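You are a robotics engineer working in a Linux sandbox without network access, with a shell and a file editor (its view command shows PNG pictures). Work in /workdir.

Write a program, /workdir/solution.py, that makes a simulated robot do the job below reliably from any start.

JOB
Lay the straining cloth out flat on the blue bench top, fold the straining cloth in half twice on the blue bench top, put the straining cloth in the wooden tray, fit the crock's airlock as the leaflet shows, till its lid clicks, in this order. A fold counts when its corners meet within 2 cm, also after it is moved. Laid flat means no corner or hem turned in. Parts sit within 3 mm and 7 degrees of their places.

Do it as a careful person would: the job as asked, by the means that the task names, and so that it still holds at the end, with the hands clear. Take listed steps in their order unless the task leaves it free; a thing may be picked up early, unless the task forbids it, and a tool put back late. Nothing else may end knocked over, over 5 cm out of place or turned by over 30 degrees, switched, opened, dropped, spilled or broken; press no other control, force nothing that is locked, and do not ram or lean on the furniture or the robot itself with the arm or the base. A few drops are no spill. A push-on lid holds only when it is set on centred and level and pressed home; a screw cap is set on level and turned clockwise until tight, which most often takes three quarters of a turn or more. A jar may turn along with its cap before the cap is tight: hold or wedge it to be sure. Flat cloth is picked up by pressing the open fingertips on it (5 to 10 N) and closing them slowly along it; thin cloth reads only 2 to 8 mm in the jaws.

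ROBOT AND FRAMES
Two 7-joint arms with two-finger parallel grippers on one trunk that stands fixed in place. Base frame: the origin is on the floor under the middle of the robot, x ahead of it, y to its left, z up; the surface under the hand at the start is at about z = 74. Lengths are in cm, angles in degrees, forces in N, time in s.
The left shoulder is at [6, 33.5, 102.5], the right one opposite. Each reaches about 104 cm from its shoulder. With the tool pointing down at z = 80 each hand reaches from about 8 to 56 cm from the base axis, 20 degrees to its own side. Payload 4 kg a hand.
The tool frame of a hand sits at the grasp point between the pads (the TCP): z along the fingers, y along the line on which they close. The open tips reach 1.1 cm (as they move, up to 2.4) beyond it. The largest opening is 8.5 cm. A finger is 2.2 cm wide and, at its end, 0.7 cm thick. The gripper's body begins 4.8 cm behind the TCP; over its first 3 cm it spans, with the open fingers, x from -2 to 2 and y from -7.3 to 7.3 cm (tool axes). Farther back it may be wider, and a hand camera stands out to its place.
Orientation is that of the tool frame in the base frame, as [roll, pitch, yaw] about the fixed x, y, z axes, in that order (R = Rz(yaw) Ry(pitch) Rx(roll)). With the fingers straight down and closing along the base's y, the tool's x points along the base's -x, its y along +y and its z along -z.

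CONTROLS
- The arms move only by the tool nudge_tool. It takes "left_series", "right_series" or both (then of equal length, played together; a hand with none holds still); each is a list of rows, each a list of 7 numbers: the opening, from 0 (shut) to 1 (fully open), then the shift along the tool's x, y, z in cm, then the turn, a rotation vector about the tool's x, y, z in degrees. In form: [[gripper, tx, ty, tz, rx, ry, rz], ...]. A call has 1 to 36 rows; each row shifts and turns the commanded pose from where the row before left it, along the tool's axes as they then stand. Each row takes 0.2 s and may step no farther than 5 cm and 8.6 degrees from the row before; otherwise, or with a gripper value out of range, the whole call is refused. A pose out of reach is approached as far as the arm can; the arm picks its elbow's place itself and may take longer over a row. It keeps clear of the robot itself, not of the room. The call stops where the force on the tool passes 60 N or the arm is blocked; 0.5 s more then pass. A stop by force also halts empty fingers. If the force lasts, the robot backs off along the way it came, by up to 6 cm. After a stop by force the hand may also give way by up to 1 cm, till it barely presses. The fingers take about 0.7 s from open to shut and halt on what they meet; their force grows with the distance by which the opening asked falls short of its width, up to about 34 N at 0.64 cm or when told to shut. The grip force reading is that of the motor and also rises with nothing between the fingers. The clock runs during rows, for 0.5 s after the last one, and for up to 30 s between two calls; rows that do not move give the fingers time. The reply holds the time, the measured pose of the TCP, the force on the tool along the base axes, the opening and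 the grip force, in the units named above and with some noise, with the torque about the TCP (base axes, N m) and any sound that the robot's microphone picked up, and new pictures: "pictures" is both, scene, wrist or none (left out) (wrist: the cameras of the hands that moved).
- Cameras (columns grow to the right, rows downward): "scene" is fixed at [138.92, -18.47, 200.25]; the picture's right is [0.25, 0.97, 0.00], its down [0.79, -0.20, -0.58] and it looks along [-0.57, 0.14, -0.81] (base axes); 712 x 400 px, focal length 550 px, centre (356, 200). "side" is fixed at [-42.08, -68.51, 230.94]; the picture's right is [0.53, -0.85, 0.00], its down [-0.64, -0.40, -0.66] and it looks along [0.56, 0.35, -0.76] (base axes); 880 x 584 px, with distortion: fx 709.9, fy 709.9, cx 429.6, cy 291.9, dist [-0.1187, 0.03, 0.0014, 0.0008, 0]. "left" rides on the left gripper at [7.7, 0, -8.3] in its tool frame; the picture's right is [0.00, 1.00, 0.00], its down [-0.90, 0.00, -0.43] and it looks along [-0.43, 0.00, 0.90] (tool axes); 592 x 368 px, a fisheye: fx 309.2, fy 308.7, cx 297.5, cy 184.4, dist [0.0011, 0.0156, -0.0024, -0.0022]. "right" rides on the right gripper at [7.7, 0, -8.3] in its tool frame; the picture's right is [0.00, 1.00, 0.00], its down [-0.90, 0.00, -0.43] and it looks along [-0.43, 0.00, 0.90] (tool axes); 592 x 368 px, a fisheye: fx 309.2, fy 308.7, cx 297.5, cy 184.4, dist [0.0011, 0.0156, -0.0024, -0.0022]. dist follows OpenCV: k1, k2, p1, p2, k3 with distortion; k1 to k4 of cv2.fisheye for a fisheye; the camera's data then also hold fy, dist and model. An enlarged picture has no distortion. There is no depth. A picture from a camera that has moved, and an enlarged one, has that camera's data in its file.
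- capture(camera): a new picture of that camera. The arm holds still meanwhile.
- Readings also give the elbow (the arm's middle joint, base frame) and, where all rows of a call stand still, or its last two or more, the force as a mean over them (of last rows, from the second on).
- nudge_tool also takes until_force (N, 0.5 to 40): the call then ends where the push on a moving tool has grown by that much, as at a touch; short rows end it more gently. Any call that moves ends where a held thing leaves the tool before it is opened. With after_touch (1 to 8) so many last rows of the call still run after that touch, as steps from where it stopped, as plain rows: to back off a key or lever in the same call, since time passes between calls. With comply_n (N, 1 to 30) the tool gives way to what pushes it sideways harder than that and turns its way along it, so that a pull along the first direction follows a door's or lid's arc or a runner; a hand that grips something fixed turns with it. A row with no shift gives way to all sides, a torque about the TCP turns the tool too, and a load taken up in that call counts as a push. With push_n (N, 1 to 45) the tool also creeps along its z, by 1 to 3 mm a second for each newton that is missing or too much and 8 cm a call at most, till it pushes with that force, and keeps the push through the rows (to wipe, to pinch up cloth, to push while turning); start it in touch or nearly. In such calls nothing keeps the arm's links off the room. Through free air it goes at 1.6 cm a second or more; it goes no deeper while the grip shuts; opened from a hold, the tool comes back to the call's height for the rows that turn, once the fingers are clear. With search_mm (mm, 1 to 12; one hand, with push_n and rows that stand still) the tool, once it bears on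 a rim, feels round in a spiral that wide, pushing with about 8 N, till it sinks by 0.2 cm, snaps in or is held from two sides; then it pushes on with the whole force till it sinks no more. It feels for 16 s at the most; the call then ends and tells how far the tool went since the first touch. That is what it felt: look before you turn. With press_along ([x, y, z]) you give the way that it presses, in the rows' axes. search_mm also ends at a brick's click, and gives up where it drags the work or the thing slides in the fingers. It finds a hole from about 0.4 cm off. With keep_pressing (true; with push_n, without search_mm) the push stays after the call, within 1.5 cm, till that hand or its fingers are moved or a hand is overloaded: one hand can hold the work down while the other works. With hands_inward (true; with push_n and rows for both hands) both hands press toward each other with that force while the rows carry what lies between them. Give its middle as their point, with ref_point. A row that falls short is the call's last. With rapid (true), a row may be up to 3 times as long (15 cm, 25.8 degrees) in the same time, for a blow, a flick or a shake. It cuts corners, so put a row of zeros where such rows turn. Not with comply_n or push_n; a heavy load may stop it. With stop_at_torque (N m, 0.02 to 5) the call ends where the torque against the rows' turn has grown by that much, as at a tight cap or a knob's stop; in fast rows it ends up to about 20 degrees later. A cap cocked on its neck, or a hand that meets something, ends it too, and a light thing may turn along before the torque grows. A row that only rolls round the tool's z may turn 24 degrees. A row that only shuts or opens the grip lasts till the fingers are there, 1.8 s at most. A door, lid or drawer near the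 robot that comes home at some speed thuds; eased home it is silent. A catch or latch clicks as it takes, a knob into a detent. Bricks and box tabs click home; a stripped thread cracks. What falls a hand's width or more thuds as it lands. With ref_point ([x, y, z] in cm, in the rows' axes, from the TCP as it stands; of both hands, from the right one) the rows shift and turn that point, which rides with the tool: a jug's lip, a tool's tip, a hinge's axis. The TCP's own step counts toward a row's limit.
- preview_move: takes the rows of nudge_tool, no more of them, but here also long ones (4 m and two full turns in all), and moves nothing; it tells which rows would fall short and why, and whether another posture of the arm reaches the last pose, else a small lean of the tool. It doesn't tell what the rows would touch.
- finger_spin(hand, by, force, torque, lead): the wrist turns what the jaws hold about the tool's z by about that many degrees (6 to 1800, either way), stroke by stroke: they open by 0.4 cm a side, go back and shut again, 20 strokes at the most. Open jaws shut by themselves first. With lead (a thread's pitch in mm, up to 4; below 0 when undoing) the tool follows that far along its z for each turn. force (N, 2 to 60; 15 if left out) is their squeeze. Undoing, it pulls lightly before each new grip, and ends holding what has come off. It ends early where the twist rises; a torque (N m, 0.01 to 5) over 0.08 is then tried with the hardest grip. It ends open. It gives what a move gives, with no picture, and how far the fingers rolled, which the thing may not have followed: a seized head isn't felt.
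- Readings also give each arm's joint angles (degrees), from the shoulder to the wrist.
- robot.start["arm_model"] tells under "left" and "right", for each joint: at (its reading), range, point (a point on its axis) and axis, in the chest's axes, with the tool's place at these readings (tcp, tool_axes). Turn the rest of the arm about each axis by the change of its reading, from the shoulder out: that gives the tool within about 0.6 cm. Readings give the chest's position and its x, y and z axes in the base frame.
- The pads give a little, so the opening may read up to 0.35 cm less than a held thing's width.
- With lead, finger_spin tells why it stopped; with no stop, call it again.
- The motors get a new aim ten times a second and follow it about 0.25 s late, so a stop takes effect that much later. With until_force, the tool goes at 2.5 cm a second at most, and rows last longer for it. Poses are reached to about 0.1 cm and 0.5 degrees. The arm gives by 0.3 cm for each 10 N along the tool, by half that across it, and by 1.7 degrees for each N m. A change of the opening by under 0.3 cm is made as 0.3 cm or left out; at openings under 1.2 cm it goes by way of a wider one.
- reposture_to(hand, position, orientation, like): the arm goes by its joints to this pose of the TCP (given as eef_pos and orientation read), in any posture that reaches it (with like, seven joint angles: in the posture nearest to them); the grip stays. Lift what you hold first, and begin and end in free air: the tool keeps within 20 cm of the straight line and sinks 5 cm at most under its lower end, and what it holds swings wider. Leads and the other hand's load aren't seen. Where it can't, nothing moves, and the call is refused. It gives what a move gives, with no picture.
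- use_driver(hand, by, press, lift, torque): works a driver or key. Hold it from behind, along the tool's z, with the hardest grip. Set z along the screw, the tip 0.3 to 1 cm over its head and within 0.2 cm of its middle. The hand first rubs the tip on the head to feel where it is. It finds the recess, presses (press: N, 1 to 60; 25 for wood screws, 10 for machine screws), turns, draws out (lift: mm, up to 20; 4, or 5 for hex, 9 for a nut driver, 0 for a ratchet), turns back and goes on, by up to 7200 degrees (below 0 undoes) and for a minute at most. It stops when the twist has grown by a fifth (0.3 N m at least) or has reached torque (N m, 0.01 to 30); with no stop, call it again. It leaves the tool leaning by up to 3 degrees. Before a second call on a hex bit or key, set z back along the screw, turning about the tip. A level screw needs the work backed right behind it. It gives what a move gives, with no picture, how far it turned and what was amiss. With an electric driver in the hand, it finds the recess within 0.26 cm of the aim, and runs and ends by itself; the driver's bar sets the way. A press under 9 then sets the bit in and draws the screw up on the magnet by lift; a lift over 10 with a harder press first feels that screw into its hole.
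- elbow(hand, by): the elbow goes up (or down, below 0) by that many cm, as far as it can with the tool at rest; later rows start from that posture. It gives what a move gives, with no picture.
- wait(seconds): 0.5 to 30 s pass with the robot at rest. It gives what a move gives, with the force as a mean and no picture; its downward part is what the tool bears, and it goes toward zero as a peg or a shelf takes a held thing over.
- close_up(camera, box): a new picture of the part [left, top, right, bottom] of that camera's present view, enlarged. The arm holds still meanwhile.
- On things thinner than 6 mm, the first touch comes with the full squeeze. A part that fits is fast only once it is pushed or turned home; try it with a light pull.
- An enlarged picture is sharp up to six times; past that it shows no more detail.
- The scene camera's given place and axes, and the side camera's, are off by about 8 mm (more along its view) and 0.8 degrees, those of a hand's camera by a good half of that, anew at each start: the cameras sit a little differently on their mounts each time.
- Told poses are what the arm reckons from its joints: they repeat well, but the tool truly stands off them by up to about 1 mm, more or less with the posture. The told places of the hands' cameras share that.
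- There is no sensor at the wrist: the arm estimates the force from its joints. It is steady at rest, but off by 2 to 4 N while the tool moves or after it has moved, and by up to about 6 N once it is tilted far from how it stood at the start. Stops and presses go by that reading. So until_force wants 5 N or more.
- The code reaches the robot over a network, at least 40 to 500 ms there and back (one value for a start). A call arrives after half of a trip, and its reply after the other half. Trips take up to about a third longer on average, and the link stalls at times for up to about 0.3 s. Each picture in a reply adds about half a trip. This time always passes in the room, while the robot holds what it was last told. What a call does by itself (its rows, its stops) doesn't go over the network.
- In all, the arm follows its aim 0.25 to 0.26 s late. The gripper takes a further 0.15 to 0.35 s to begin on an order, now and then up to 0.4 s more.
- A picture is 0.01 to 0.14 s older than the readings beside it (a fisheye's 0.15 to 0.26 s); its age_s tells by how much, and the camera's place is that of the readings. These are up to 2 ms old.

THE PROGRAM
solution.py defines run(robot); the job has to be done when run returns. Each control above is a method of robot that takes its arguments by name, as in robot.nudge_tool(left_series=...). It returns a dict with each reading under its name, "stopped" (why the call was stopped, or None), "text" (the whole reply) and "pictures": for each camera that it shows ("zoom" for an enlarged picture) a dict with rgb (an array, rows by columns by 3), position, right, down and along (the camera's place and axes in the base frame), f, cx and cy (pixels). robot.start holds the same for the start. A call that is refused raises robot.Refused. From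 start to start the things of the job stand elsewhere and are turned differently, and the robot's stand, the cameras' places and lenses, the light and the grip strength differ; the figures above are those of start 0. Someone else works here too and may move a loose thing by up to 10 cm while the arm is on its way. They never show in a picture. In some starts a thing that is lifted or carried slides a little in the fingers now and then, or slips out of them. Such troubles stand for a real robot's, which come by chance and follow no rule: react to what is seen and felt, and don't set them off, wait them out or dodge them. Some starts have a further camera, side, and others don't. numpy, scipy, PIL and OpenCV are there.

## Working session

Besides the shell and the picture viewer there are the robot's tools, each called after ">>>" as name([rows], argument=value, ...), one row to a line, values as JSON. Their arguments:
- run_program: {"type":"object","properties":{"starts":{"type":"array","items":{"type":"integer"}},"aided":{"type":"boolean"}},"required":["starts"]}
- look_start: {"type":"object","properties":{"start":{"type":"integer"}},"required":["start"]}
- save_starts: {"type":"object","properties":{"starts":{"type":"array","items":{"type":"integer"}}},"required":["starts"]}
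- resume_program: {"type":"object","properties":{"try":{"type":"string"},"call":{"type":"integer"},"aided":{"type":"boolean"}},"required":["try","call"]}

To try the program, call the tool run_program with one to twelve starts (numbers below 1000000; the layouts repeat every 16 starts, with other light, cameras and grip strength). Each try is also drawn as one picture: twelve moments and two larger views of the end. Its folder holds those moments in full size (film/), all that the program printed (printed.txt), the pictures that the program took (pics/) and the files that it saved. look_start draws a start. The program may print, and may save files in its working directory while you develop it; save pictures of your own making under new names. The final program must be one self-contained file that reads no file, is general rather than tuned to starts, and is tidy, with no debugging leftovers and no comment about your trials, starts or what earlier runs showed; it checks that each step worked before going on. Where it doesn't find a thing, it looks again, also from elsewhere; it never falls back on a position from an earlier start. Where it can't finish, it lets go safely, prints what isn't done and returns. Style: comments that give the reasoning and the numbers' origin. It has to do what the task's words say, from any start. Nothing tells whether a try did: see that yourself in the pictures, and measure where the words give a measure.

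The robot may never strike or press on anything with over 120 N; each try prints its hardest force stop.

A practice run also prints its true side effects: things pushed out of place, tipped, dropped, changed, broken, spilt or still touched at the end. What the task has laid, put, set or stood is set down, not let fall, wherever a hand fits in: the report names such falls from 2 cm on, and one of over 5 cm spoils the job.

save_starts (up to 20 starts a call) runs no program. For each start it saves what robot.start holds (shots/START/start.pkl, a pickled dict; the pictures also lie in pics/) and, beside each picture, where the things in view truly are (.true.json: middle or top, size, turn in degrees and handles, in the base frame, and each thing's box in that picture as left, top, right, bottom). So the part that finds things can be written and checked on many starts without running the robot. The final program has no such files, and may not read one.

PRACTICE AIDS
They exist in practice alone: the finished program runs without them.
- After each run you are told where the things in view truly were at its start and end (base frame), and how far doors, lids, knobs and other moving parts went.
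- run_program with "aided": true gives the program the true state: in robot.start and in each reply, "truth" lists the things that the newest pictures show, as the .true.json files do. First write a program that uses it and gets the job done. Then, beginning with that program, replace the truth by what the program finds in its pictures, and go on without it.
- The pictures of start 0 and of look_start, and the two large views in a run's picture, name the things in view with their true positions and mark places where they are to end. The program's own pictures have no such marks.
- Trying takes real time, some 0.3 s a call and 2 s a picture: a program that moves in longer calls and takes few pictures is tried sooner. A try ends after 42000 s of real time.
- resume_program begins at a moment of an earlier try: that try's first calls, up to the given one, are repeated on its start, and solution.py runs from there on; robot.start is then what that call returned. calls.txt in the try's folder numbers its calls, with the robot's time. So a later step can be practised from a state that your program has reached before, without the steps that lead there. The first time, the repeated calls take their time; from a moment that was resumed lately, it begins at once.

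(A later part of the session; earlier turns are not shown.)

```bash
cd /workdir; cat dev/lib3.py; cat dev/e9.py
```

```text
REC=[]
def rec(tag,r):
    REC.append((tag,r)); pickle.dump(REC,open('rec.pkl','wb')); return r
def hand(az,lean=0): return down(az+180,-lean)
def shoulder(h): return np.array([6,33.5*SIDE[h],102.5])
def span(h,tip,R): return np.linalg.norm(np.array(tip)-33.35*R[:,2]-shoulder(h))
def fit(h,tip,R,lo=29,hi=68):
    """R leaned toward/away from the shoulder as little as reach needs"""
    d=span(h,tip,R)
    if lo<=d<=hi: return R
    u=np.array(tip)-shoulder(h); u[2]=0; ax=np.cross(unit(u),[0,0,1])*(1 if d>hi else -1)
    for t in range(1,80):
        Q=Rot.from_rotvec(ax*math.radians(t)).as_matrix()@R
        if lo<=span(h,tip,Q)<=hi: break
    return Q
def lean_for(h,tip,az,pref=0,lo=29,hi=68.5):
    for t in sorted(range(-45,75),key=lambda t:abs(t-pref)):
        if lo<=span(h,tip,hand(az,t))<=hi: return t
    return None
def at(tip,R,g=None,gap=0):
    """waypoint with the middle of the tips over tip[:2], lowest edge at tip[2]"""
    p=np.array(tip,float)-R[:,2]*tip_len(gap); p[2]+=1.1*abs(R[2,0])+(gap/2+0.7)*abs(R[2,1]); return (p,R,g)
def tip_of(b,h):
    p,R=b.cmd[h]; return p+R[:,2]*2.4
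def cam_pose(pos,az,lean=25.5):
    R=hand(az,lean); return (np.array(pos,float)-R@[7.7,0,-8.3],R,1)
def az_of(R): return ang(-np.cross(R[:,1],[0,0,1]))
def unwind(b):
    plan={}
    for h in H2:
        s=np.sign(b.last[h+'_joint angles'][6])*SIDE[h]; p0=b.cmd[h][0]; p1=np.array([45,30*SIDE[h],110.])
        plan[h]=[(p0+(p1-p0)*k,hand(180+s*180*k,0),1) for k in (1/3,2/3,1)]
    b.go(plan,turn=8.5)
PARK={'left':([40,33,108],hand(0,10),None),'right':([40,-38,108],hand(0,10),None)}
def up(b,h,z):
    p=b.cmd[h][0].copy(); p[2]=max(p[2],z); return (p,None,None)
FIX={h:np.zeros(6) for h in H2}
def zoomed(b,h,P,half,tag):
    r=rec(tag,zoom_at(b,h,P,half)); return corrected(r['pictures']['zoom'],FIX[h]),r
def look_cloth(b,c,tag,half=27,ht=55):
    b.go({'left':[up(b,'left',95),PARK['left']],'right':[up(b,'right',95),cam_pose([c[0]-ht/5,c[1],74+ht],0)]},step=4.9,turn=8.5)
    pic,r=zoomed(b,'right',[c[0],c[1],74],half,tag); t=cloth(r)
    log('LOOK',tag,'t',b.last['time'],t['own_corners'],'top',t['top_z'],'open',t['lies_open'])
    return pic,np.array(t['own_corners']),t
def survey(b,T):
    pics={h:[] for h in H2}
    for n,(az,z,lean) in enumerate(((0,122,25),(80,122,25),(80,111,10),(-80,111,10),(-80,122,25))):
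        b.go({h:([cam_pose([52,21*SIDE[h],115],0,10)] if n==3 else [])+[cam_pose([52,21*SIDE[h],z],az,lean),(None,None,None)] for h in H2},step=4.9,turn=8.5)
        for h in H2:
            r=rec('cal%d'%n+h,b.r.capture(camera=h)); T.update(truth(r)); pics[h].append(r['pictures'][h])
    for h in H2:
        FIX[h],n,m,X=calibrate(pics[h],(58,21*SIDE[h])); log('CAL',h,FIX[h].round(2),n,m)
def hands_apart(pa,pb):
    A,B=[hand_balls(g) for _,_,g in (pa,pb)]
    P=pa[0]+A[:,:3]@pa[1].T; Q=pb[0]+B[:,:3]@pb[1].T
    return (np.linalg.norm(P[:,None]-Q[None],axis=2)-A[:,3][:,None]-B[:,3][None]).min()
def sites(h,M,m,tip,gap,obst):
    tip,out=tip
    gx=np.arange(-6,6.01,0.3); C=tip+np.stack(np.meshgrid(gx,gx),-1).reshape(-1,2); res=[]
    for az in range(-90,91,15):
        u=dirv(az); v=dirv(az+90)
        foot=np.array([a*u+s*(gap/2+0.6)*v for s in(1,-1) for a in(-0.7,0,0.7)]+[k*v for k in(-1,0,1)])
        ok=M.at(m,C[:,None]+foot[None]).min(1)>0
        if not ok.any(): continue
        d=np.linalg.norm(C-tip,axis=1)+99*~ok; c=C[d.argmin()]
        for lean in (-15,0,15,25,35):
            R=hand(az,lean); p=tcp_for(c,R,gap,74); dd=span(h,np.r_[c,74],R)
            cost=d.min()+1.0*abs(v@out)+0.02*abs(lean-10)+0.004*abs(az)+3*max(0,dd-68.5)+3*max(0,29-dd)+2*max(0,1.5-clearance(p,R,gap,obst))
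            res.append((cost,c,az,lean,(p,R,gap)))
    return sorted(res,key=lambda q:q[0])
def pick_pair(L,Rr):
    return min(((a[0]+c[0]+2*max(0,4-hands_apart(a[4],c[4])),a,c) for a in L[:25] for c in Rr[:25]),key=lambda q:q[0])
RNG=np.random.default_rng(0)
def stroke(b,hs,g0,g1,shift,push,rows):
    """open or close from g0 to g1 in timed rows, pressing on the bench"""
    pa=[float(x) for x in unit(np.mean([b.cmd[h][1].T@[0,0,-1] for h in hs],0))]; plan={}
    for h in hs:
        p,R=b.cmd[h]; w=[(None,None,None,4)]; sh=np.r_[shift[h],0] if shift else R[:,0]*[0.1,0.1,0]
        for k in np.arange(1,rows+1)/rows:
            g=g0+(g1-g0)*k; w.append((p+sh*k-R[:,2]*(tip_len(g)-tip_len(g0)),None,g/8.5))
        plan[h]=w+[(w[-1][0]+R[:,0]*[0.02,0.02,0],None,None,2)]
    b.path(plan,push_n=push,press_along=pa)
def gaps(b,hs): return ' '.join('%s=%.2f/%d'%(h[0],b.last[h+'_finger_gap'],b.last[h+'_gripper_force']) for h in hs)
def grab(b,spots,gap,inward,anchor=None,tag='',need=0.07,push=7,grow=0.8):
    todo=dict(spots); z0=84
    for n in range(4):
        g=gap/8.5; style=int(RNG.integers(2))
        b.go({h:[(tcp_for(xy,R,gap,z0),R,g),(tcp_for(xy,R,gap,76.5),R,g)] for h,(xy,R) in todo.items()},step=4.5,turn=8.5)
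        b.path({h:[(tcp_for(xy,R,gap,74.4+need/2),R,g)] for h,(xy,R) in todo.items()},step=1.1); t0=b.last['time']
        g1=1.3 if style else 0
        stroke(b,todo,gap,g1,anchor and {h:anchor[h]*(gap-g1)/2 for h in todo},push,int(gap*1.6)); s1=gaps(b,todo); plan={}
        for h in todo:
            p=b.cmd[h][0]+[0,0,0.04*push-0.05]; gg=b.last[h+'_finger_gap']; weak=not style and b.last[h+'_gripper_force']<15
            plan[h]=[(p,None,(gg+0.5)/8.5 if weak else None),(None,None,None),(None,None,0),(None,None,0,2)]
        b.path(plan); s2=gaps(b,todo)
        log('PINCH',tag,n,'style',style,'gap0 %.1f'%gap,'push',push,'|',s1,'|',s2,'dt',round(b.last['time']-t0,1))
        todo={h:(xy+inward[h]*0.6,R) for h,(xy,R) in todo.items() if b.last[h+'_finger_gap']<need}
        if not todo: return True
        if n==3: break
        if need>0.1: stroke(b,todo,0.5,gap,None,4,int(gap*1.2))
        gap=min(8.4,gap+grow); z0=77; push=min(10,push+1)
        b.path({h:[(b.cmd[h][0]+[0,0,2],None,None)] for h in todo})
    return False
def unpinch(b,hs,gap,out):
    stroke(b,hs,0.4,gap,out and {h:out[h]*gap/2 for h in hs},4,int(gap*1.4))
    b.path({h:[(b.cmd[h][0]+[0,0,1],None,None),(b.cmd[h][0]+[0,0,10],None,None)] for h in hs})
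def holding(b,hs=H2): return all(b.last[h+'_finger_gap']>0.06 for h in hs)
def let_go(b,hs,gap=3.0,out=None):
    plan={}
    for h in hs:
        p=b.cmd[h][0]; o=np.r_[out[h],0] if out else np.zeros(3)
        plan[h]=[(p+o*gap/2,None,gap/8.5,3),(None,None,None,1),(p+o*gap/2+[0,0,2],None,None,2),(p+o*gap/2+[0,0,10],None,None)]
    b.path(plan)
def slide(b,spots,moves,push=5,gap=0):
    b.go({h:[at(np.r_[xy,82],R,gap/8.5,gap),at(np.r_[xy,74.7],R,gap/8.5,gap)] for h,(xy,R) in spots.items()},step=4.5,turn=8.5,tol=0.5)
    pa=[float(x) for x in unit(np.mean([R.T@[0,0,-1] for _,R in spots.values()],0))]
    b.path({h:[(None,None,None,5),(b.cmd[h][0]+np.r_[moves[h],0],None,None,3),(None,None,None,1)] for h in spots},step=1,push_n=push,press_along=pa); st(b,'slid',spots)
    for h,(xy,R) in spots.items(): b.cmd[h]=(b.cmd[h][0],R)
    b.path({h:[(b.cmd[h][0]+[0,0,1],None,None),(b.cmd[h][0]+[0,0,10],None,None)] for h in spots})
def lay_curve(L,drag=3):
    """(distance from the end, height) of the held edge"""
    return [(L+3+drag,L+2),(L-3+drag,L-3),(L*0.5+drag,L*0.58),(5+drag/2,5),(2,1.5),(0,0.35)]
def near_far(C):
    hems=[(0,1,3,2),(3,2,0,1)]
    i,j,k,l=min(hems,key=lambda q:C[q[0],0]+C[q[1],0])
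    if C[i,1]<C[j,1]: i,j,k,l=j,i,l,k
    return i,j,k,l
def cloth_job(b,T,idx):
    c=np.array(T['straining cloth']['centre']); k=np.array(T['cider crock']['centre']); tr=T['wooden tray_top']; X=idx%3
    yb=T['blue bench top_top']['top'][1]; edge=T['blue bench top_top']['top'][0]-34
    obst=[(t['centre'][0],t['centre'][1],t['size'][0]/2+(2 if t['tilt']>45 else 0),t['foot_top_z'][1]) for n,t in T.items() if 'foot_top_z' in t and 'tray' not in n and 'leaf' not in n]
    yl=min(y-r-(7.5 if top>80 else 4.5) for x,y,r,top in obst); yc=min(yl-CW/2,-5)
    obst=[o for o in obst if o[3]<88]+[(k[0],k[1],5.75,85),(k[0],k[1],3.5,87),(k[0],k[1],2,89.2)]
    a=wrap(tr['yaw']*4)/4; tc=np.array(tr['top'][:2]); ext=13.5*(abs(math.sin(math.radians(a)))+abs(math.cos(math.radians(a))))
    log('edge',edge,'yc',yc,'tray left',tc[1]+ext,'need',yc-CW/2-5)
    if tc[1]+ext>yc-CW/2-5:
        t2=np.array([max(tc[0],edge+16),max(yb-62+14,min(tc[1],yc-CW/2-6-13.5))])
        G=lambda tc,a,z:(np.r_[tc-dirv(a)*13.1,z],hand(a-90,0))
        b.go({'right':[(*G(tc,a,92),0.5),(*G(tc,a,77.6),0.5)]},turn=8.5)
        b.path({'right':[(None,None,0),(None,None,0,1),(*G(t2,0,77.7),0,10),(None,None,0.4),(*G(t2,0,92),0.4)]},step=2.5); st(b,'tray',['right']); tc=t2; a=0
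    AZ={h:0 for h in H2}
    def P(h,x,w,z,pref=10):
        tip=[x,yc+SIDE[h]*w/2,74+z]
        for t in sorted(range(-30,80),key=lambda t:abs(t-pref)):
            R=Rot.from_euler('y',-t,degrees=True).as_matrix()@hand(AZ[h],0)
            if 30<span(h,tip,R)<67: return at(tip,R)
        return at(tip,fit(h,tip,hand(0,50)))
    def width(): return np.linalg.norm((tip_of(b,'left')-tip_of(b,'right'))[:2])
    def abandon():
        log('LOST',gaps(b,H2)); w=min(width(),30)
        b.go({h:[P(h,edge+22,w,max(10,tip_of(b,h)[2]-74)),P(h,edge+22,w,10),P(h,edge+18,w,3)] for h in H2},step=3); let_go(b,H2)
    flat=False
    for n in range(6):
        pic,C,t=look_cloth(b,c if n==0 else [edge+22,yc],'pass%d'%n,20 if n==0 else 28,40 if n==0 else 55); c=np.array(t['centre'])
        M=Map(pic,c,30,75 if t['lies_open']<0.5 else 74.15); m,red=cloth_mask(M,c,edge-3); H=hems(M,m,red); area=m.sum()/100/CW/CL
        log(' SEEN %.2f'%area,*['L%.1f '%L+' '.join('(%.1f|%.1f)'%(blemish(e),np.linalg.norm(C[:,:2]-e[3],axis=1).min()) for e in E) for L,E in H])
        dd=[np.linalg.norm(C[i,:2]-C[j,:2]) for i,j in ((0,1),(3,2),(0,3),(1,2))]
        if t['lies_open']>=0.95 and min(dd[:2])>32.3 and min(dd[2:])>36.5: flat=True; break
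        if n==5: break
        L,E=max(H,key=lambda q:q[0]-sum(blemish(e) for e in q[1])*(area>0.5)); far=E[0][0][0]+E[1][0][0]>2*c[0] or area<0.5
        U=int(RNG.integers(3)>0); shake=int(RNG.integers(2)); gap=4.0; anchor=None; AZ={h:0 for h in H2}; out={h:np.array([0,SIDE[h]]) for h in H2}
        if area<0.5:
            cost,*two=pick_pair(*[sites(h,M,m,e[:2],4,obst) for h,e in zip(H2,E)]); spots={h:(q[1],q[4][1]) for h,q in zip(H2,two)}; inw={h:unit(c[:2]-spots[h][0]) for h in H2}; U=0
        else:
            spots={}; inw={}
            for h,(e,u,nn,corner) in zip(H2,E):
                ax=-unit(u+nn); v=np.array([-ax[1],ax[0]]); foot=np.array([-ax*(gap/2+0.7)+k*v for k in (-0.9,0,0.9)])
                xy=next((corner+ax*s for s in np.arange(gap/2+1.5,8,0.2) if M.at(m,corner+ax*s+foot).min()>0),corner+ax*5)
                az=wrap(2*(ang(ax)-90))/2; opts=[]
                for le in range(-20,50,5):
                    R=hand(az,le); d=span(h,np.r_[xy,74],R); opts.append((abs(le-15)*0.05+3*max(0,d-68.5,29-d)+2*max(0,1.5-clearance(tcp_for(xy,R,gap,74),R,gap,obst)),le))
                spots[h]=(xy,hand(az,min(opts)[1])); inw[h]=ax; AZ[h]=(-45 if far else 45)*SIDE[h]; out[h]=unit([1 if far else -1,SIDE[h]])
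            anchor=inw
        log(' PASS far',far,'U',U,'shake',shake)
        b.go({h:[(tcp_for(xy,R,4,93),fit(h,np.r_[xy,93],R),0.5)] for h,(xy,R) in spots.items()},step=4.9,turn=8.5)
        if not grab(b,spots,gap,inw,anchor,'heap' if area<0.5 else 'corner'): let_go(b,H2); continue
        w=min(max(width(),18),26); x0=np.mean([tip_of(b,h)[0] for h in H2]); xh=edge+10 if far else edge+40
        b.go({h:[(b.cmd[h][0]+[0,0,5],None,None),P(h,(x0+xh)/2,w,25),P(h,xh,w,39)] for h in H2},tol=0.8,turn=8.5)
        if not holding(b): abandon(); continue
        b.path({h:[(b.cmd[h][0]+[0,SIDE[h]*(33-w)/2,0],None,None)] for h in H2},step=0.5,until_force=6); w=abs(tip_of(b,'left')[1]-tip_of(b,'right')[1])-0.8
        log(' taut',round(w,1),gaps(b,H2))
        if not holding(b): abandon(); continue
        if shake:
            b.go({h:[P(h,xh,w,40)] for h in H2},tol=0.8)
            b.path({h:[(b.cmd[h][0]+[dx,0,dz],None,None) for dx,dz in ((-4,0),(0,0),(-4,0),(0,0),(-4,0),(0,0))]+[(None,None,None,3)] for h in H2},step=4.9)
        if far:
            xe=edge+38.5; b.go({h:[P(h,edge-4,w,38),P(h,edge-4,w,14)] for h in H2},step=3.5,tol=0.8)
            if not holding(b): b.go({h:[P(h,edge-4,w,38)] for h in H2}); abandon(); continue
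            b.path({h:[P(h,edge+3,w,4.5),P(h,xe-1,w,4),P(h,xe,w,2.5),P(h,xe,w,0.4)] for h in H2},step=2.5)
        else:
            xe=edge+5.5; b.go({h:[P(h,xe+41,w,39),(None,None,None,2)] for h in H2},tol=0.8,step=2.5)
            b.path({h:[P(h,xe+s,w,z,0) for s,z in ((35,33),(20,21),(7,8),(1,4),(0,2.5),(0,0.4))] for h in H2},step=2.5)
        log(' laid',gaps(b,H2))
        if U: unpinch(b,H2,gap+0.6,out)
        else: let_go(b,H2,3.4,out)
    log('FLAT',flat,n,b.elb-yb-62)
    if t['lies_open']<0.88: return
    for q in range(4):
        if C[q,2]>75.0:
            inn=unit(c[:2]-C[q,:2]); xy=C[q,:2]-inn*0.2; h='left' if xy[1]>c[1] else 'right'; R=fit(h,np.r_[xy,74],hand(0,0))
            b.go({h:[at(np.r_[xy+inn*4,84],R,0),at(np.r_[xy+inn*4,74.7],R,0)]},step=4.9,turn=8.5); b.path({h:[at(np.r_[xy,74.6],R,0),at(np.r_[xy,74.2],R,0)]},step=1.5)
            b.path({h:[(None,None,None,7)]},push_n=8,press_along=[float(x) for x in R.T@[0,0,-1]]); b.path({h:[(b.cmd[h][0]+[0,0,12],None,None)]})
            pic,C2,t=look_cloth(b,[edge+22,yc],'iron'); log('IRON',C[q],C2[q]); C=C2; break
    i,j,k,l=near_far(C); spots={}; inw={}
    mids={'left':(C[i,:2]+C[k,:2])/2,'right':(C[j,:2]+C[l,:2])/2}; lat=unit(mids['left']-mids['right']); gap=4.4
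    for h in H2:
        inw[h]=-lat*SIDE[h]; xy=mids[h]+inw[h]*1.4; az=ang(inw[h]); spots[h]=(xy,hand(az,lean_for(h,np.r_[xy,74],az,0,hi=70) or 0))
    b.go({h:[(tcp_for(xy,R,4,93),fit(h,np.r_[xy,93],R),0.5)] for h,(xy,R) in spots.items()},step=4.9,turn=8.5)
    if not grab(b,spots,gap,inw,None,'mid1'): return
    w=width(); x0=tip_of(b,'left')[0]
    def Q(h,x,z): tip=[x,yc+SIDE[h]*w/2,74+z]; return at(tip,fit(h,tip,hand(-90*SIDE[h],0)))
    cur=lay_curve(19.3); xend=edge+4
    b.go({h:[Q(h,x0,10),Q(h,x0,cur[0][1]),Q(h,xend+cur[0][0],cur[0][1]),(None,None,None,2)] for h in H2},step=2.5,tol=0.8)
    b.path({h:[Q(h,xend+s,z) for s,z in cur[1:]] for h in H2},step=2); log(' laid',gaps(b,H2)); let_go(b,H2,2.0)
    pic,C,t=look_cloth(b,[edge+14,yc],'fold1',22,44); log('FOLD1',np.round(C[0]-C[3],1),np.round(C[1]-C[2],1))
    if max(np.linalg.norm(C[0]-C[3]),np.linalg.norm(C[1]-C[2]))>6: return
    lp,rp=((0,3),(1,2)) if C[0,1]>C[1,1] else ((1,2),(0,3))
    A=(C[lp[0],:2]+C[lp[1],:2])/2; B=(C[rp[0],:2]+C[rp[1],:2])/2; lat=unit(A-B); fw=np.array([lat[1],-lat[0]])
    hem=(A+B)/2; short=min((C[q,:2]-hem)@fw for q in range(4))
    spots={'left':(hem-fw*17.3,hand(ang(-fw),-10)),'right':(hem+fw*(short-1.5),hand(ang(fw),0))}; inw={'left':fw*0.3,'right':-fw*0.3}
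    for h,pref in (('left',-12),('right',0)):
        xy,R=spots[h]; spots[h]=(xy,hand(az_of(R),lean_for(h,np.r_[xy,74],az_of(R),pref,hi=70) or 0))
    b.go({'left':[([40,20,100],hand(-90,0),0.5),(tcp_for(spots['left'][0]+[0,12],spots['left'][1],4,90),spots['left'][1],0.5)],'right':[(tcp_for(*spots['right'],4,z),spots['right'][1],0.5) for z in (95,88)]},step=4.9,turn=8.5)
    grab(b,spots,float(RNG.choice([5.2,6.6])),inw,None,'mid2',need=0.36,push=int(RNG.choice([6,9])))
    t0={h:tip_of(b,h) for h in H2}; cur=lay_curve(17.2,2); roll=Rot.from_rotvec(np.r_[fw,0]*-20,degrees=True).as_matrix()
    def S(h,y,z): tip=np.r_[t0[h][:2]+lat*y,74+z]; return at(tip,fit(h,tip,(roll if h=='left' else np.eye(3))@spots[h][1],hi=69.5))
    b.go({h:[(b.cmd[h][0]+[0,0,3],None,None),S(h,0,9),S(h,-2,cur[0][1]),S(h,12-cur[0][0],cur[0][1]),(None,None,None,2)] for h in H2},step=2.5,tol=0.8); log(' hang2',gaps(b,H2)); cl(b,' hanging')
    b.path({h:[S(h,12-s,z+0.2) for s,z in cur[1:]] for h in H2},step=2); log(' laid',gaps(b,H2)); let_go(b,H2,2.2)
    b.go({'left':[([40,20,100],hand(-90,0),0.5)]},step=4.9,turn=8.5)
    pic,C,t=look_cloth(b,[edge+14,yc+3],'fold2',16,32)
    spread=lambda C:np.linalg.norm(C[:,None]-C[None],axis=2).max()
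    log('FOLD2',round(spread(C),1),np.round(C-C.mean(0),1).tolist(),t['corners'])
    if spread(C)>8: return
    K=np.mean(t['corners'],0)[:2]; gap=7.0; h='right'
    xy=K+lat*(3.8 if X==2 else 0); ax=fw if X==0 else lat; R=hand(ang(ax)-90,0)
    grab(b,{h:(xy,R)},gap,{h:np.zeros(2)},None,'carry%d'%X,need=0.7,push=9)
    U=lambda p,z,R:at(np.r_[p,74+z],fit(h,np.r_[p,74+z],R)); R2=Rot.from_euler('z',a-ang(fw),degrees=True).as_matrix()@R
    if X<2:
        b.go({h:[U(xy,3,R),U(xy,13,R),U(tc,13,R2)]},step=2.5); log(' carry',gaps(b,[h])); cl(b,' hanging')
        b.path({h:[U(tc,1.0,R2)]},step=1.5); cl(b,' held')
    else:
        end=tc+dirv(a+90)*3.8
        b.go({h:[U(xy,3,R),U(xy-lat*4,18,R),U(end-dirv(a+90)*17,18,R2)]},step=2.5); log(' carry',gaps(b,[h])); cl(b,' hanging')
        b.path({h:[U(end-dirv(a+90)*17,14,R2),U(end-dirv(a+90)*8,8,R2),U(end,4,R2),U(end,1.0,R2)]},step=2); cl(b,' held')
    unpinch(b,[h],7,None)
    pic,C,t=look_cloth(b,tc,'tray',16,32); log('TRAY',round(spread(C),1),np.round(C-C.mean(0),1).tolist(),t['corners'],t['top_z'])
```

```bash
cd /workdir; cat dev/face.py; cat dev/x2.py; cat dev/air.py
```

```text
def side(h,alpha,theta,roll=0):
    """fingers point alpha from +x toward the other hand, theta below level; roll 0: camera far side, -90: below, -180: near side"""
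    s=-SIDE[h]; a=math.radians(alpha*s); t=math.radians(theta)
    z=np.array([math.cos(a)*math.cos(t),math.sin(a)*math.cos(t),-math.sin(t)]); far=s*np.array([math.sin(a),-math.cos(a),0]); top=np.array([math.cos(a)*math.sin(t),math.sin(a)*math.sin(t),math.cos(t)])
    x=far*math.cos(math.radians(roll))+top*math.sin(math.radians(roll)); return np.c_[x,np.cross(z,x),z]
def tipw(tip,R,g=None): return (np.array(tip,float)-2.4*R[:,2],R,g)
def lower(R): return -R[:,1]*np.sign(R[2,1])
def joints(b,tag,hs=H2): log('  J',tag,*[(h[0],np.round(b.last[h+'_joint angles']).astype(int).tolist()) for h in hs])
def carry_flat(b,pts,c0,c1,turn,push=4,az0=None):
    """press at pts and move rigidly: c0 -> c1, turned by turn"""
    def pose(h,k,z):
        Z=Rot.from_euler('z',turn*k,degrees=True).as_matrix(); xy=c0+(c1-c0)*k+Z[:2,:2]@(pts[h]-c0)
        return at(np.r_[xy,z],fit(h,np.r_[xy,z],Z@hand(-turn/2 if az0 is None else az0,0)),0)
    b.go({h:[up(b,h,88),pose(h,0,88),pose(h,0,76.5)] for h in pts},step=4.9,turn=8.5); b.path({h:[pose(h,0,74.6)] for h in pts},step=1)
    pa=[float(x) for x in unit(np.mean([b.cmd[h][1].T@[0,0,-1] for h in pts],0))]; n=max(1,int(abs(turn)/10))
    b.path({h:[(None,None,None,5)]+[pose(h,k,74.6) for k in np.arange(1,n+1)/n]+[(None,None,None,1)] for h in pts},step=1.5,turn=5,push_n=push,press_along=pa); st(b,'slid',pts)
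    b.path({h:[(b.cmd[h][0]+[0,0,1],None,None),(b.cmd[h][0]+[0,0,10],None,None)] for h in pts})
def face_ways(h,xy,alpha,theta):
    R=side(h,alpha,theta); o=np.array([0,SIDE[h],0]); tip=np.r_[xy,74.2]; far=np.array([max(48,xy[0]+6),xy[1]+SIDE[h]*4,90])
    return [tipw([58,xy[1]+SIDE[h]*14,95],side(h,90,60),1),tipw([55,xy[1]+SIDE[h]*4,92],side(h,90,27),1),tipw(far,R,1),tipw(tip+o*3+[-0.6,0,7],R,1),tipw(tip+o*3+[-0.6,0,-0.6],R,1)],[tipw(tip-o*1.2+[0,0,-0.6],R,1),tipw(tip-o*0.6+[0,0,-0.3],R,0.6),tipw(tip,R,0.35),(None,None,0.15),(None,None,0,3)]
def face_grasp(b,spots,alpha=80,theta=27):
    W={h:face_ways(h,xy,alpha,theta) for h,xy in spots.items()}
    ok=b.go({h:[up(b,h,92)]+W[h][0] for h in spots},step=4.5,turn=8,tol=0.4); joints(b,'pre',spots)
    if not ok: return False
    b.path({h:W[h][1][:1]+[(None,None,None,1)] for h in spots},step=1.5); peek(b,np.r_[np.mean(list(spots.values()),0),75],16,'in')
    b.path({h:W[h][1][1:] for h in spots},step=1.5); st(b,'faced',spots); firm(b,spots); return True
ARC=[(-0.96,0.25),(-0.7,0.58),(-0.35,0.85),(0,0.97),(0.35,0.85),(0.7,0.55),(0.92,0.28),(1,0.13)]
def fold_ways(h,p0,p1,alpha=80,theta=27,end=52):
    c=(p0+p1)/2; r=(p1-p0)/2; n=len(ARC); w=[]
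    for i,(u,v) in enumerate(ARC):
        k=(i+1)/n; w.append(tipw(np.r_[c+r*u,74.2+v*np.linalg.norm(r)],side(h,alpha+(180-2*alpha)*k,theta+(end-theta)*max(0,2*k-1),-180*min(1,k*1.1))))
    return w+[tipw(np.r_[p1,75.0],w[-1][1])]
def face_release(b,hs):
    plan={}
    for h in hs:
        p,R=b.cmd[h]; o=-unit(R[:,2]*[1,1,0]); q=p-lower(R)*1.0
        plan[h]=[(q,None,2.0/8.5,3),(None,None,None,2),(q+o*3+[0,0,0.4],None,None,4),(q+o*5+[0,0,3],None,None),(q+o*5+[0,0,12],None,None)]
    b.path(plan)
def upright(b):
    plan={}
    for h in H2:
        t=tip_of(b,h); plan[h]=[tipw([t[0],t[1]+SIDE[h]*3,92],side(h,90,65,-90)),tipw([t[0]-5,t[1]+SIDE[h]*8,96],side(h,90,80,0))]
    b.go(plan,step=4.5,turn=8.5); joints(b,'upright')
def run(robot):
    b=Bot(robot); C=np.array(cloth(robot.start)['own_corners']); edge=38; y0=-17; OV=3.3
    c0=np.array([50,C[:,1].mean()]); b.go({h:[up(b,h,92)] for h in H2})
    carry_flat(b,{h:c0+[0,12*SIDE[h]] for h in H2},c0,np.array([edge-OV+17.2,y0]),90)
    pic,C,t=look_cloth(b,[edge+14,y0],'turned',24,44); K=np.array(t['corners']); log(t)
    near=C[C[:,0].argsort()[:2]].mean(0); far=C[C[:,0].argsort()[2:]].mean(0); lat=unit((far-near)[:2])@[[0,1],[-1,0]]
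    spots={'left':np.array([edge-1.65,near[1]-3.0]),'right':np.array([edge-1.65,near[1]-19.1+3.0])}
    if not face_grasp(b,spots): return
    peek(b,[edge,y0,75],16,'grasped'); pull=np.array([-3,0]); u=unit((far-near)[:2])
    s=edge-1.65-near[0]; ends={h:spots[h]+pull+u*(34.4-2*s-0.3) for h in H2}; log('s',s,ends)
    b.go({h:[(b.cmd[h][0]+[0,0,0.7],None,None),(b.cmd[h][0]+np.r_[pull,0.7],None,None)] for h in H2},step=1.5); peek(b,[edge+14,y0,75],22,'pulled'); joints(b,'pulled')
    W={h:fold_ways(h,spots[h]+pull,ends[h]) for h in H2}
    b.go({h:W[h][:4] for h in H2},step=2.5); peek(b,[edge+14,y0,80],22,'half'); joints(b,'half')
    b.go({h:W[h][4:] for h in H2},step=2); peek(b,[edge+20,y0,76],18,'down'); joints(b,'down'); st(b,'down')
    face_release(b,H2); peek(b,[edge+20,y0,76],18,'free'); upright(b)
    pic,C,t=look_cloth(b,[edge+20,y0],'fold2',16,32); log(t)
PART={'ring':dict(name='green neck ring',r=2.75,h=1.1,rings=(2.75,1.98),low=1.0,sink=2.3),
 'bung':dict(name='rubber bung',r=1.75,h=2.8,rings=(1.75,0.52),low=1.25,sink=1.5),
 'cup':dict(name='airlock cup',r=1.7,h=6.4,rings=(1.7,1.4),low=3.0,sink=2.2),
 'float':dict(name='yellow float',r=0.9,h=4.0,rings=(0.9,),low=1.2,sink=2.6),
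 'lid':dict(name='red airlock lid',r=2.05,h=2.2,rings=(2.05,),low=1.8,sink=0.8)}
def circle_fit(pic,c,radii,reach=0.8,dz=0.0):
    """centre and height of concentric circles near c"""
    th=np.arange(0,360,5); N=np.array([dirv(t) for t in th]); O=pic['position']; ppc=40
    M=Map(pic,c,max(radii)*1.15+reach+0.3,c[2],ppc); f=np.log(cv2.GaussianBlur(M.im.astype(np.float32),(0,0),1.0)+20)
    gi,gj=np.gradient(f,axis=(0,1)); S=np.dstack([(gi*gi).sum(2),(gi*gj).sum(2),(gj*gj).sum(2)]); S=S/(S[...,0]+S[...,2]+0.0004)[...,None]
    A=cv2.GaussianBlur(np.dstack([S[...,0]-S[...,2],2*S[...,1]]),(0,0),1.0); W=np.c_[N[:,0]**2-N[:,1]**2,2*N[:,0]*N[:,1]]
    def score(C,k):
        ij=M.ij(C[:,None]+np.concatenate([N*r*k for r in radii])[None]).astype(np.float32)
        return (cv2.remap(A,ij[...,1],ij[...,0],cv2.INTER_LINEAR)*np.tile(W,(len(radii),1))).sum(2).mean(1)
    def grid(c,r,s): g=np.arange(-r,r+1e-6,s); return c+np.stack(np.meshgrid(g,g),-1).reshape(-1,2)
    best=None
    for z in (np.arange(-dz,dz+1e-6,0.1) if dz else [0]):
        k=(O[2]-c[2])/(O[2]-c[2]-z); C=grid(np.array(c[:2]),reach,0.04); s=score(C,k)
        C=grid(C[s.argmax()],0.04,0.01); s=score(C,k)
        if best is None or s.max()>best[0]: best=(s.max(),np.r_[O[:2]+(C[s.argmax()]-O[:2])/k,c[2]+z])
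    return best[1],best[0]
def grip_pose(top,R,P):
    s=R[:,2].copy(); s[2]=0
    return at(np.array(top)+s*1.3-[0,0,P['low']],R,None,2*P['r'])[0]+[0,0,0]
def room(p,R,gap,obst,yb,edge):
    B=hand_balls(gap); Q=p+B[:,:3]@R.T
    return min(clearance(p,R,gap,obst),(yb+62-Q[:,1]-B[:,3]).min(),(edge+42+0.5*(Q[:,2]-74)-Q[:,0]-B[:,3]).min())
def strain(h,p,R):
    w=p-30.95*R[:,2]-shoulder(h); d=np.linalg.norm(w)
    return max(0,d-69,30-d)+0.2*max(0,abs(wrap(ang(w)-az_of(R)))-140)
def view_pose(P,R,dist,off=0):
    a=math.radians(25.5+off); return np.array(P)-R@(np.array([7.7,0,-8.3])+dist*np.array([-math.sin(a),0,math.cos(a)]))
def text(b): return ' / '.join(l[:300] for l in b.last['text'].split('\n') if not l.startswith(('left_','right_','time','chest')))
def air_job(b,T,idx):
    h='left'; yb=T['blue bench top_top']['top'][1]; edge=T['blue bench top_top']['top'][0]-34
    b.go({'right':[PARK['right']],'left':[cam_pose([56,yb+34,122],0)]},step=4.9,turn=8.5)
    T.update(truth(rec('parts',b.r.capture(camera=h))))
    entry=89.2; seat=(1.8,1.45); zseat=89.2
    def tr(r,name):
        T.update(truth(r)); t=T[name]; return np.array(t['centre']),t
    for key,P in PART.items():
        c,t=np.array(T[P['name']]['centre']),T[P['name']]; k=np.array(T['cider crock']['centre']); lying=t['tilt']>45; w=2*P['r']; g=min(8.5,w+1.6)
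        obst=[(q['centre'][0],q['centre'][1],q['size'][0]/2+(2 if q['tilt']>45 else 0),q['foot_top_z'][1]) for n,q in T.items() if 'foot_top_z' in q and n not in (P['name'],'cider crock','wooden tray','airlock leaflet')]+[(k[0],k[1],5.75,85),(k[0],k[1],3.5,87),(k[0],k[1],2,89.2)]
        top=np.r_[c[:2],74+P['h']]; end=np.r_[k[:2],entry+P['h']+1.5]; opts=[]
        if lying:
            Ms=[]
            b.go({h:[up(b,h,100),cam_pose([c[0]-2,c[1],102],0)]},step=4.9,turn=8.5); pic,r=zoomed(b,h,c,6,'lying')
            M=Map(pic,c,5,75.7,20); br,gr,f=chroma(M.im); lab,_=ndi.label(br<(np.median(br)+br[100,100])/2); Q=M.xy(np.argwhere((lab==lab[100,100])&(abs(gr-gr[100,100])<0.15)))
            u=np.linalg.svd(Q-Q.mean(0),full_matrices=False)[2][0]; s=(Q-Q.mean(0))@u; u=u*np.sign(s.max()+s.min()); s=(Q-Q.mean(0))@u
            tip=Q.mean(0)+u*s.max(); log('LYING',ang(u),tip,s.max(),s.min(),t); top=np.r_[tip-u*6.4,75.7]
            for le in range(20,55,5):
                R=hand(ang(-u),-le); p=np.r_[tip-u*4.6,75.6]-R[:,2]*(tip_len(w)-0.7)
                for az2 in range(-60,61,20):
                    R2=hand(az2,90-le); opts.append((3*strain(h,p,R)+3*strain(h,end,R2)+2*max(0,1.5-room(p,R,g,obst,yb,edge))+0.02*abs(le-40)+0.01*abs(az2),R,R2,p,le,ang(-u)))
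        else:
            for le in (0,10,15,20,25,30,35,40,-15,-20,-25,-30):
                ends=[]
                for az2 in range(-165,166,15):
                    R2=hand(az2,le); q=grip_pose(end,R2,P); ends.append((3*strain(h,q,R2)+2*max(0,1.5-room(q,R2,g,[],yb,edge))+0.004*abs(az2),az2))
                c2,az2=min(ends)
                for az in range(-120,121,15):
                    R=hand(az,le); p=grip_pose(top,R,P)
                    opts.append((c2+3*strain(h,p,R)+3*strain(h,p+[0,0,20],R)+2*max(0,1.5-room(p,R,g,obst,yb,edge))+0.03*abs(le-10)+0.5*(le<0)+0.003*abs(az-az2),R,hand(az2,le),p,le,az))
        cost,R,R2,p,le,az=min(opts,key=lambda o:o[0]); log('PART',key,'cost %.1f'%cost,'lean',le,'az',az,'az2',round(az_of(R2)),'t',b.last['time'])
        way=lambda R0,R1:hand((az_of(R0)+az_of(R1))/2,15)
        hi=np.r_[p[:2],102]
        b.go({h:[up(b,h,102),((b.cmd[h][0]+hi)/2,way(b.cmd[h][1],R),g/8.5),(hi,fit(h,hi,R),None),(p+[0,0,9],R,None),(None,None,None)]},step=4.9,turn=8.5)
        if not lying:
            pic,r=zoomed(b,h,top,4.5,key+'_bench'); c,t=tr(r,P['name']); top=np.r_[c[:2],top[2]]; f,s=circle_fit(pic,top,P['rings']); f2,s2=circle_fit(pic,top,P['rings'],dz=0.6)
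            log(' bench fit',(f-top).round(2),round(s,2),(f2-top).round(2),round(s2,2)); top=f; p=grip_pose(top,R,P)
        b.go({h:[(p+[0,0,4],R,None),(p,R,None)]},step=1.5,tol=0.3)
        b.path({h:[(None,None,(w+0.5)/8.5),(None,None,max(0,w-0.7)/8.5),(None,None,None,2)]}); log(' grip',gaps(b,[h]),b.last['left_contact_force'])
        p0,R0=b.pose(h); held=R0.T@(top-p0)
        axis=R0.T@(np.r_[-u,0] if lying else [0,0,1]); R2=Rot.align_vectors([[0,0,1]],[R2@axis])[0].as_matrix()@R2
        def place(top): return np.array(top)-R2@held
        zc=max(entry+P['h']+2.5,0); back=-np.r_[dirv(az_of(R2)),0]*(5 if abs(le)<=25 and not lying else 9)*(1 if le>=0 or lying else -0.0); look=place(np.r_[k[:2],zc])+back
        hi=np.r_[p[:2],look[2]]
        b.go({h:[(p+[0,0,3],None,None),(hi,fit(h,hi,R),None),((hi+look)/2,Rot.from_rotvec(Rot.from_matrix(R2@R.T).as_rotvec()/2).as_matrix()@R if abs(az_of(R)-az_of(R2))<170 else way(R,R2),None),(look,R2,None),(None,None,None)]},step=3.5,turn=7,tol=0.3); log(' carried',gaps(b,[h]))
        p1,R1=b.pose(h); e=p1+R1@held; pic,r=zoomed(b,h,e,P['r']+1.5,key+'_held'); c,t=tr(r,P['name'])
        f,s=circle_fit(pic,e,P['rings'],dz=0.6); f0,s0=circle_fit(pic,e,P['rings']); log(' held fit',(f-e).round(2),round(s,2),(f0-e).round(2),round(s0,2),'true',(c-e).round(2),t['tilt'],t['foot_top_z'],'e',e.round(2))
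        held=R1.T@(np.r_[f0[:2],e[2]]-p1)
        k=np.array(T['cider crock']['centre']); e=np.r_[k[:2],zseat]; pic,r=zoomed(b,h,e,4,key+'_seat'); k,t=tr(r,'cider crock'); e=np.r_[k[:2],zseat]
        f,s=circle_fit(pic,e,seat); f2,s2=circle_fit(pic,e,seat,dz=0.8); log(' seat fit',(f-e).round(2),round(s,2),(f2-e).round(2),round(s2,2))
        def sunk(): p,Rm=b.pose(h); return entry-((p+Rm@held)[2]-P['h'])
        b.go({h:[(place(np.r_[f[:2],zc]),None,None),(place(np.r_[f[:2],entry+P['h']+0.6]),None,None),(None,None,None)]},step=2,tol=0.3)
        p1,R1=b.pose(h); d=f[:2]-(p1+R1@held)[:2]; log(' aim off',d.round(2))
        b.path({h:[(b.cmd[h][0]+np.r_[d,0],None,None),(b.cmd[h][0]+np.r_[d,-0.6-P['sink']-0.3],None,None)]},step=0.25,until_force=6)
        log(' down %.2f'%sunk(),b.last['left_contact_force'],gaps(b,[h]),text(b)); pa=[float(x) for x in R2.T@[0,0,-1]]
        if sunk()<0.25:
            b.path({h:[(None,None,None,5)]},push_n=10,search_mm=4,press_along=pa); log(' search %.2f'%sunk(),b.last['left_contact_force'],text(b))
        if key in ('bung','cup','lid'):
            for F in (12,22):
                b.path({h:[(None,None,None,7)]},push_n=F,press_along=pa); log(' push',F,'%.2f'%sunk(),b.last['left_contact_force'],text(b))
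            b.path({h:[(b.pose(h)[0],None,None)]})
        pic,r=zoomed(b,h,np.r_[f[:2],entry],5,key+'_in'); c,t=tr(r,P['name']); log(' in',c,t['tilt'],t['foot_top_z'],T['cider crock']['centre'])
        b.path({h:[(None,None,(w+1.2)/8.5),(None,None,None,2),(b.cmd[h][0]-R2[:,2]*2+[0,0,2],None,None),(b.cmd[h][0]+[0,0,5]+back,None,None),(None,None,None)]},step=2)
        pic,r=zoomed(b,h,np.r_[f[:2],entry],5,key+'_set'); c,t=tr(r,P['name']); log(' set',c,t['tilt'],t['foot_top_z'],T['cider crock']['centre'])
        if key in ('bung','cup','lid') and t['tilt']<15:
            R3=R2 if not lying and le>=0 else fit(h,np.r_[c[:2],98],hand(az_of(R2) if le>=0 else 0,10)); zt=t['foot_top_z'][1]
            b.go({h:[(b.cmd[h][0]+[0,0,2],R3,0),(tcp_for(c[:2],R3,0,zt+2),R3,0),(tcp_for(c[:2],R3,0,zt+0.3),R3,0)]},step=3,tol=0.3)
            for F in (10,25,40,45):
                b.path({h:[(None,None,None,8)]},push_n=F,press_along=[float(x) for x in R3.T@[0,0,-1]]); log(' press',F,'tip z %.2f'%(b.pose(h)[0][2]+2.4*R3[2,2]-1.1*abs(R3[2,0])),b.last['left_contact_force'],text(b))
            b.path({h:[(b.cmd[h][0]+[0,0,3],None,1),(b.cmd[h][0]+[-5,0,5],None,1),(None,None,None)]},step=2)
            pic,r=zoomed(b,h,np.r_[f[:2],entry],5,key+'_pressed'); c,t=tr(r,P['name']); log(' pressed',c,t['tilt'],t['foot_top_z'],T['cider crock']['centre'])
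        if np.linalg.norm(c[:2]-np.array(T['cider crock']['centre'][:2]))>1: log('FAILED',key); return
        if key=='bung': entry=zseat=t['foot_top_z'][1]; seat=P['rings']
        if key=='cup': entry=t['foot_top_z'][1]; zseat=entry-0.6; seat=P['rings']
        if key=='float': entry=zseat
    log('END',b.last['time'],b.elb-yb-62)
```

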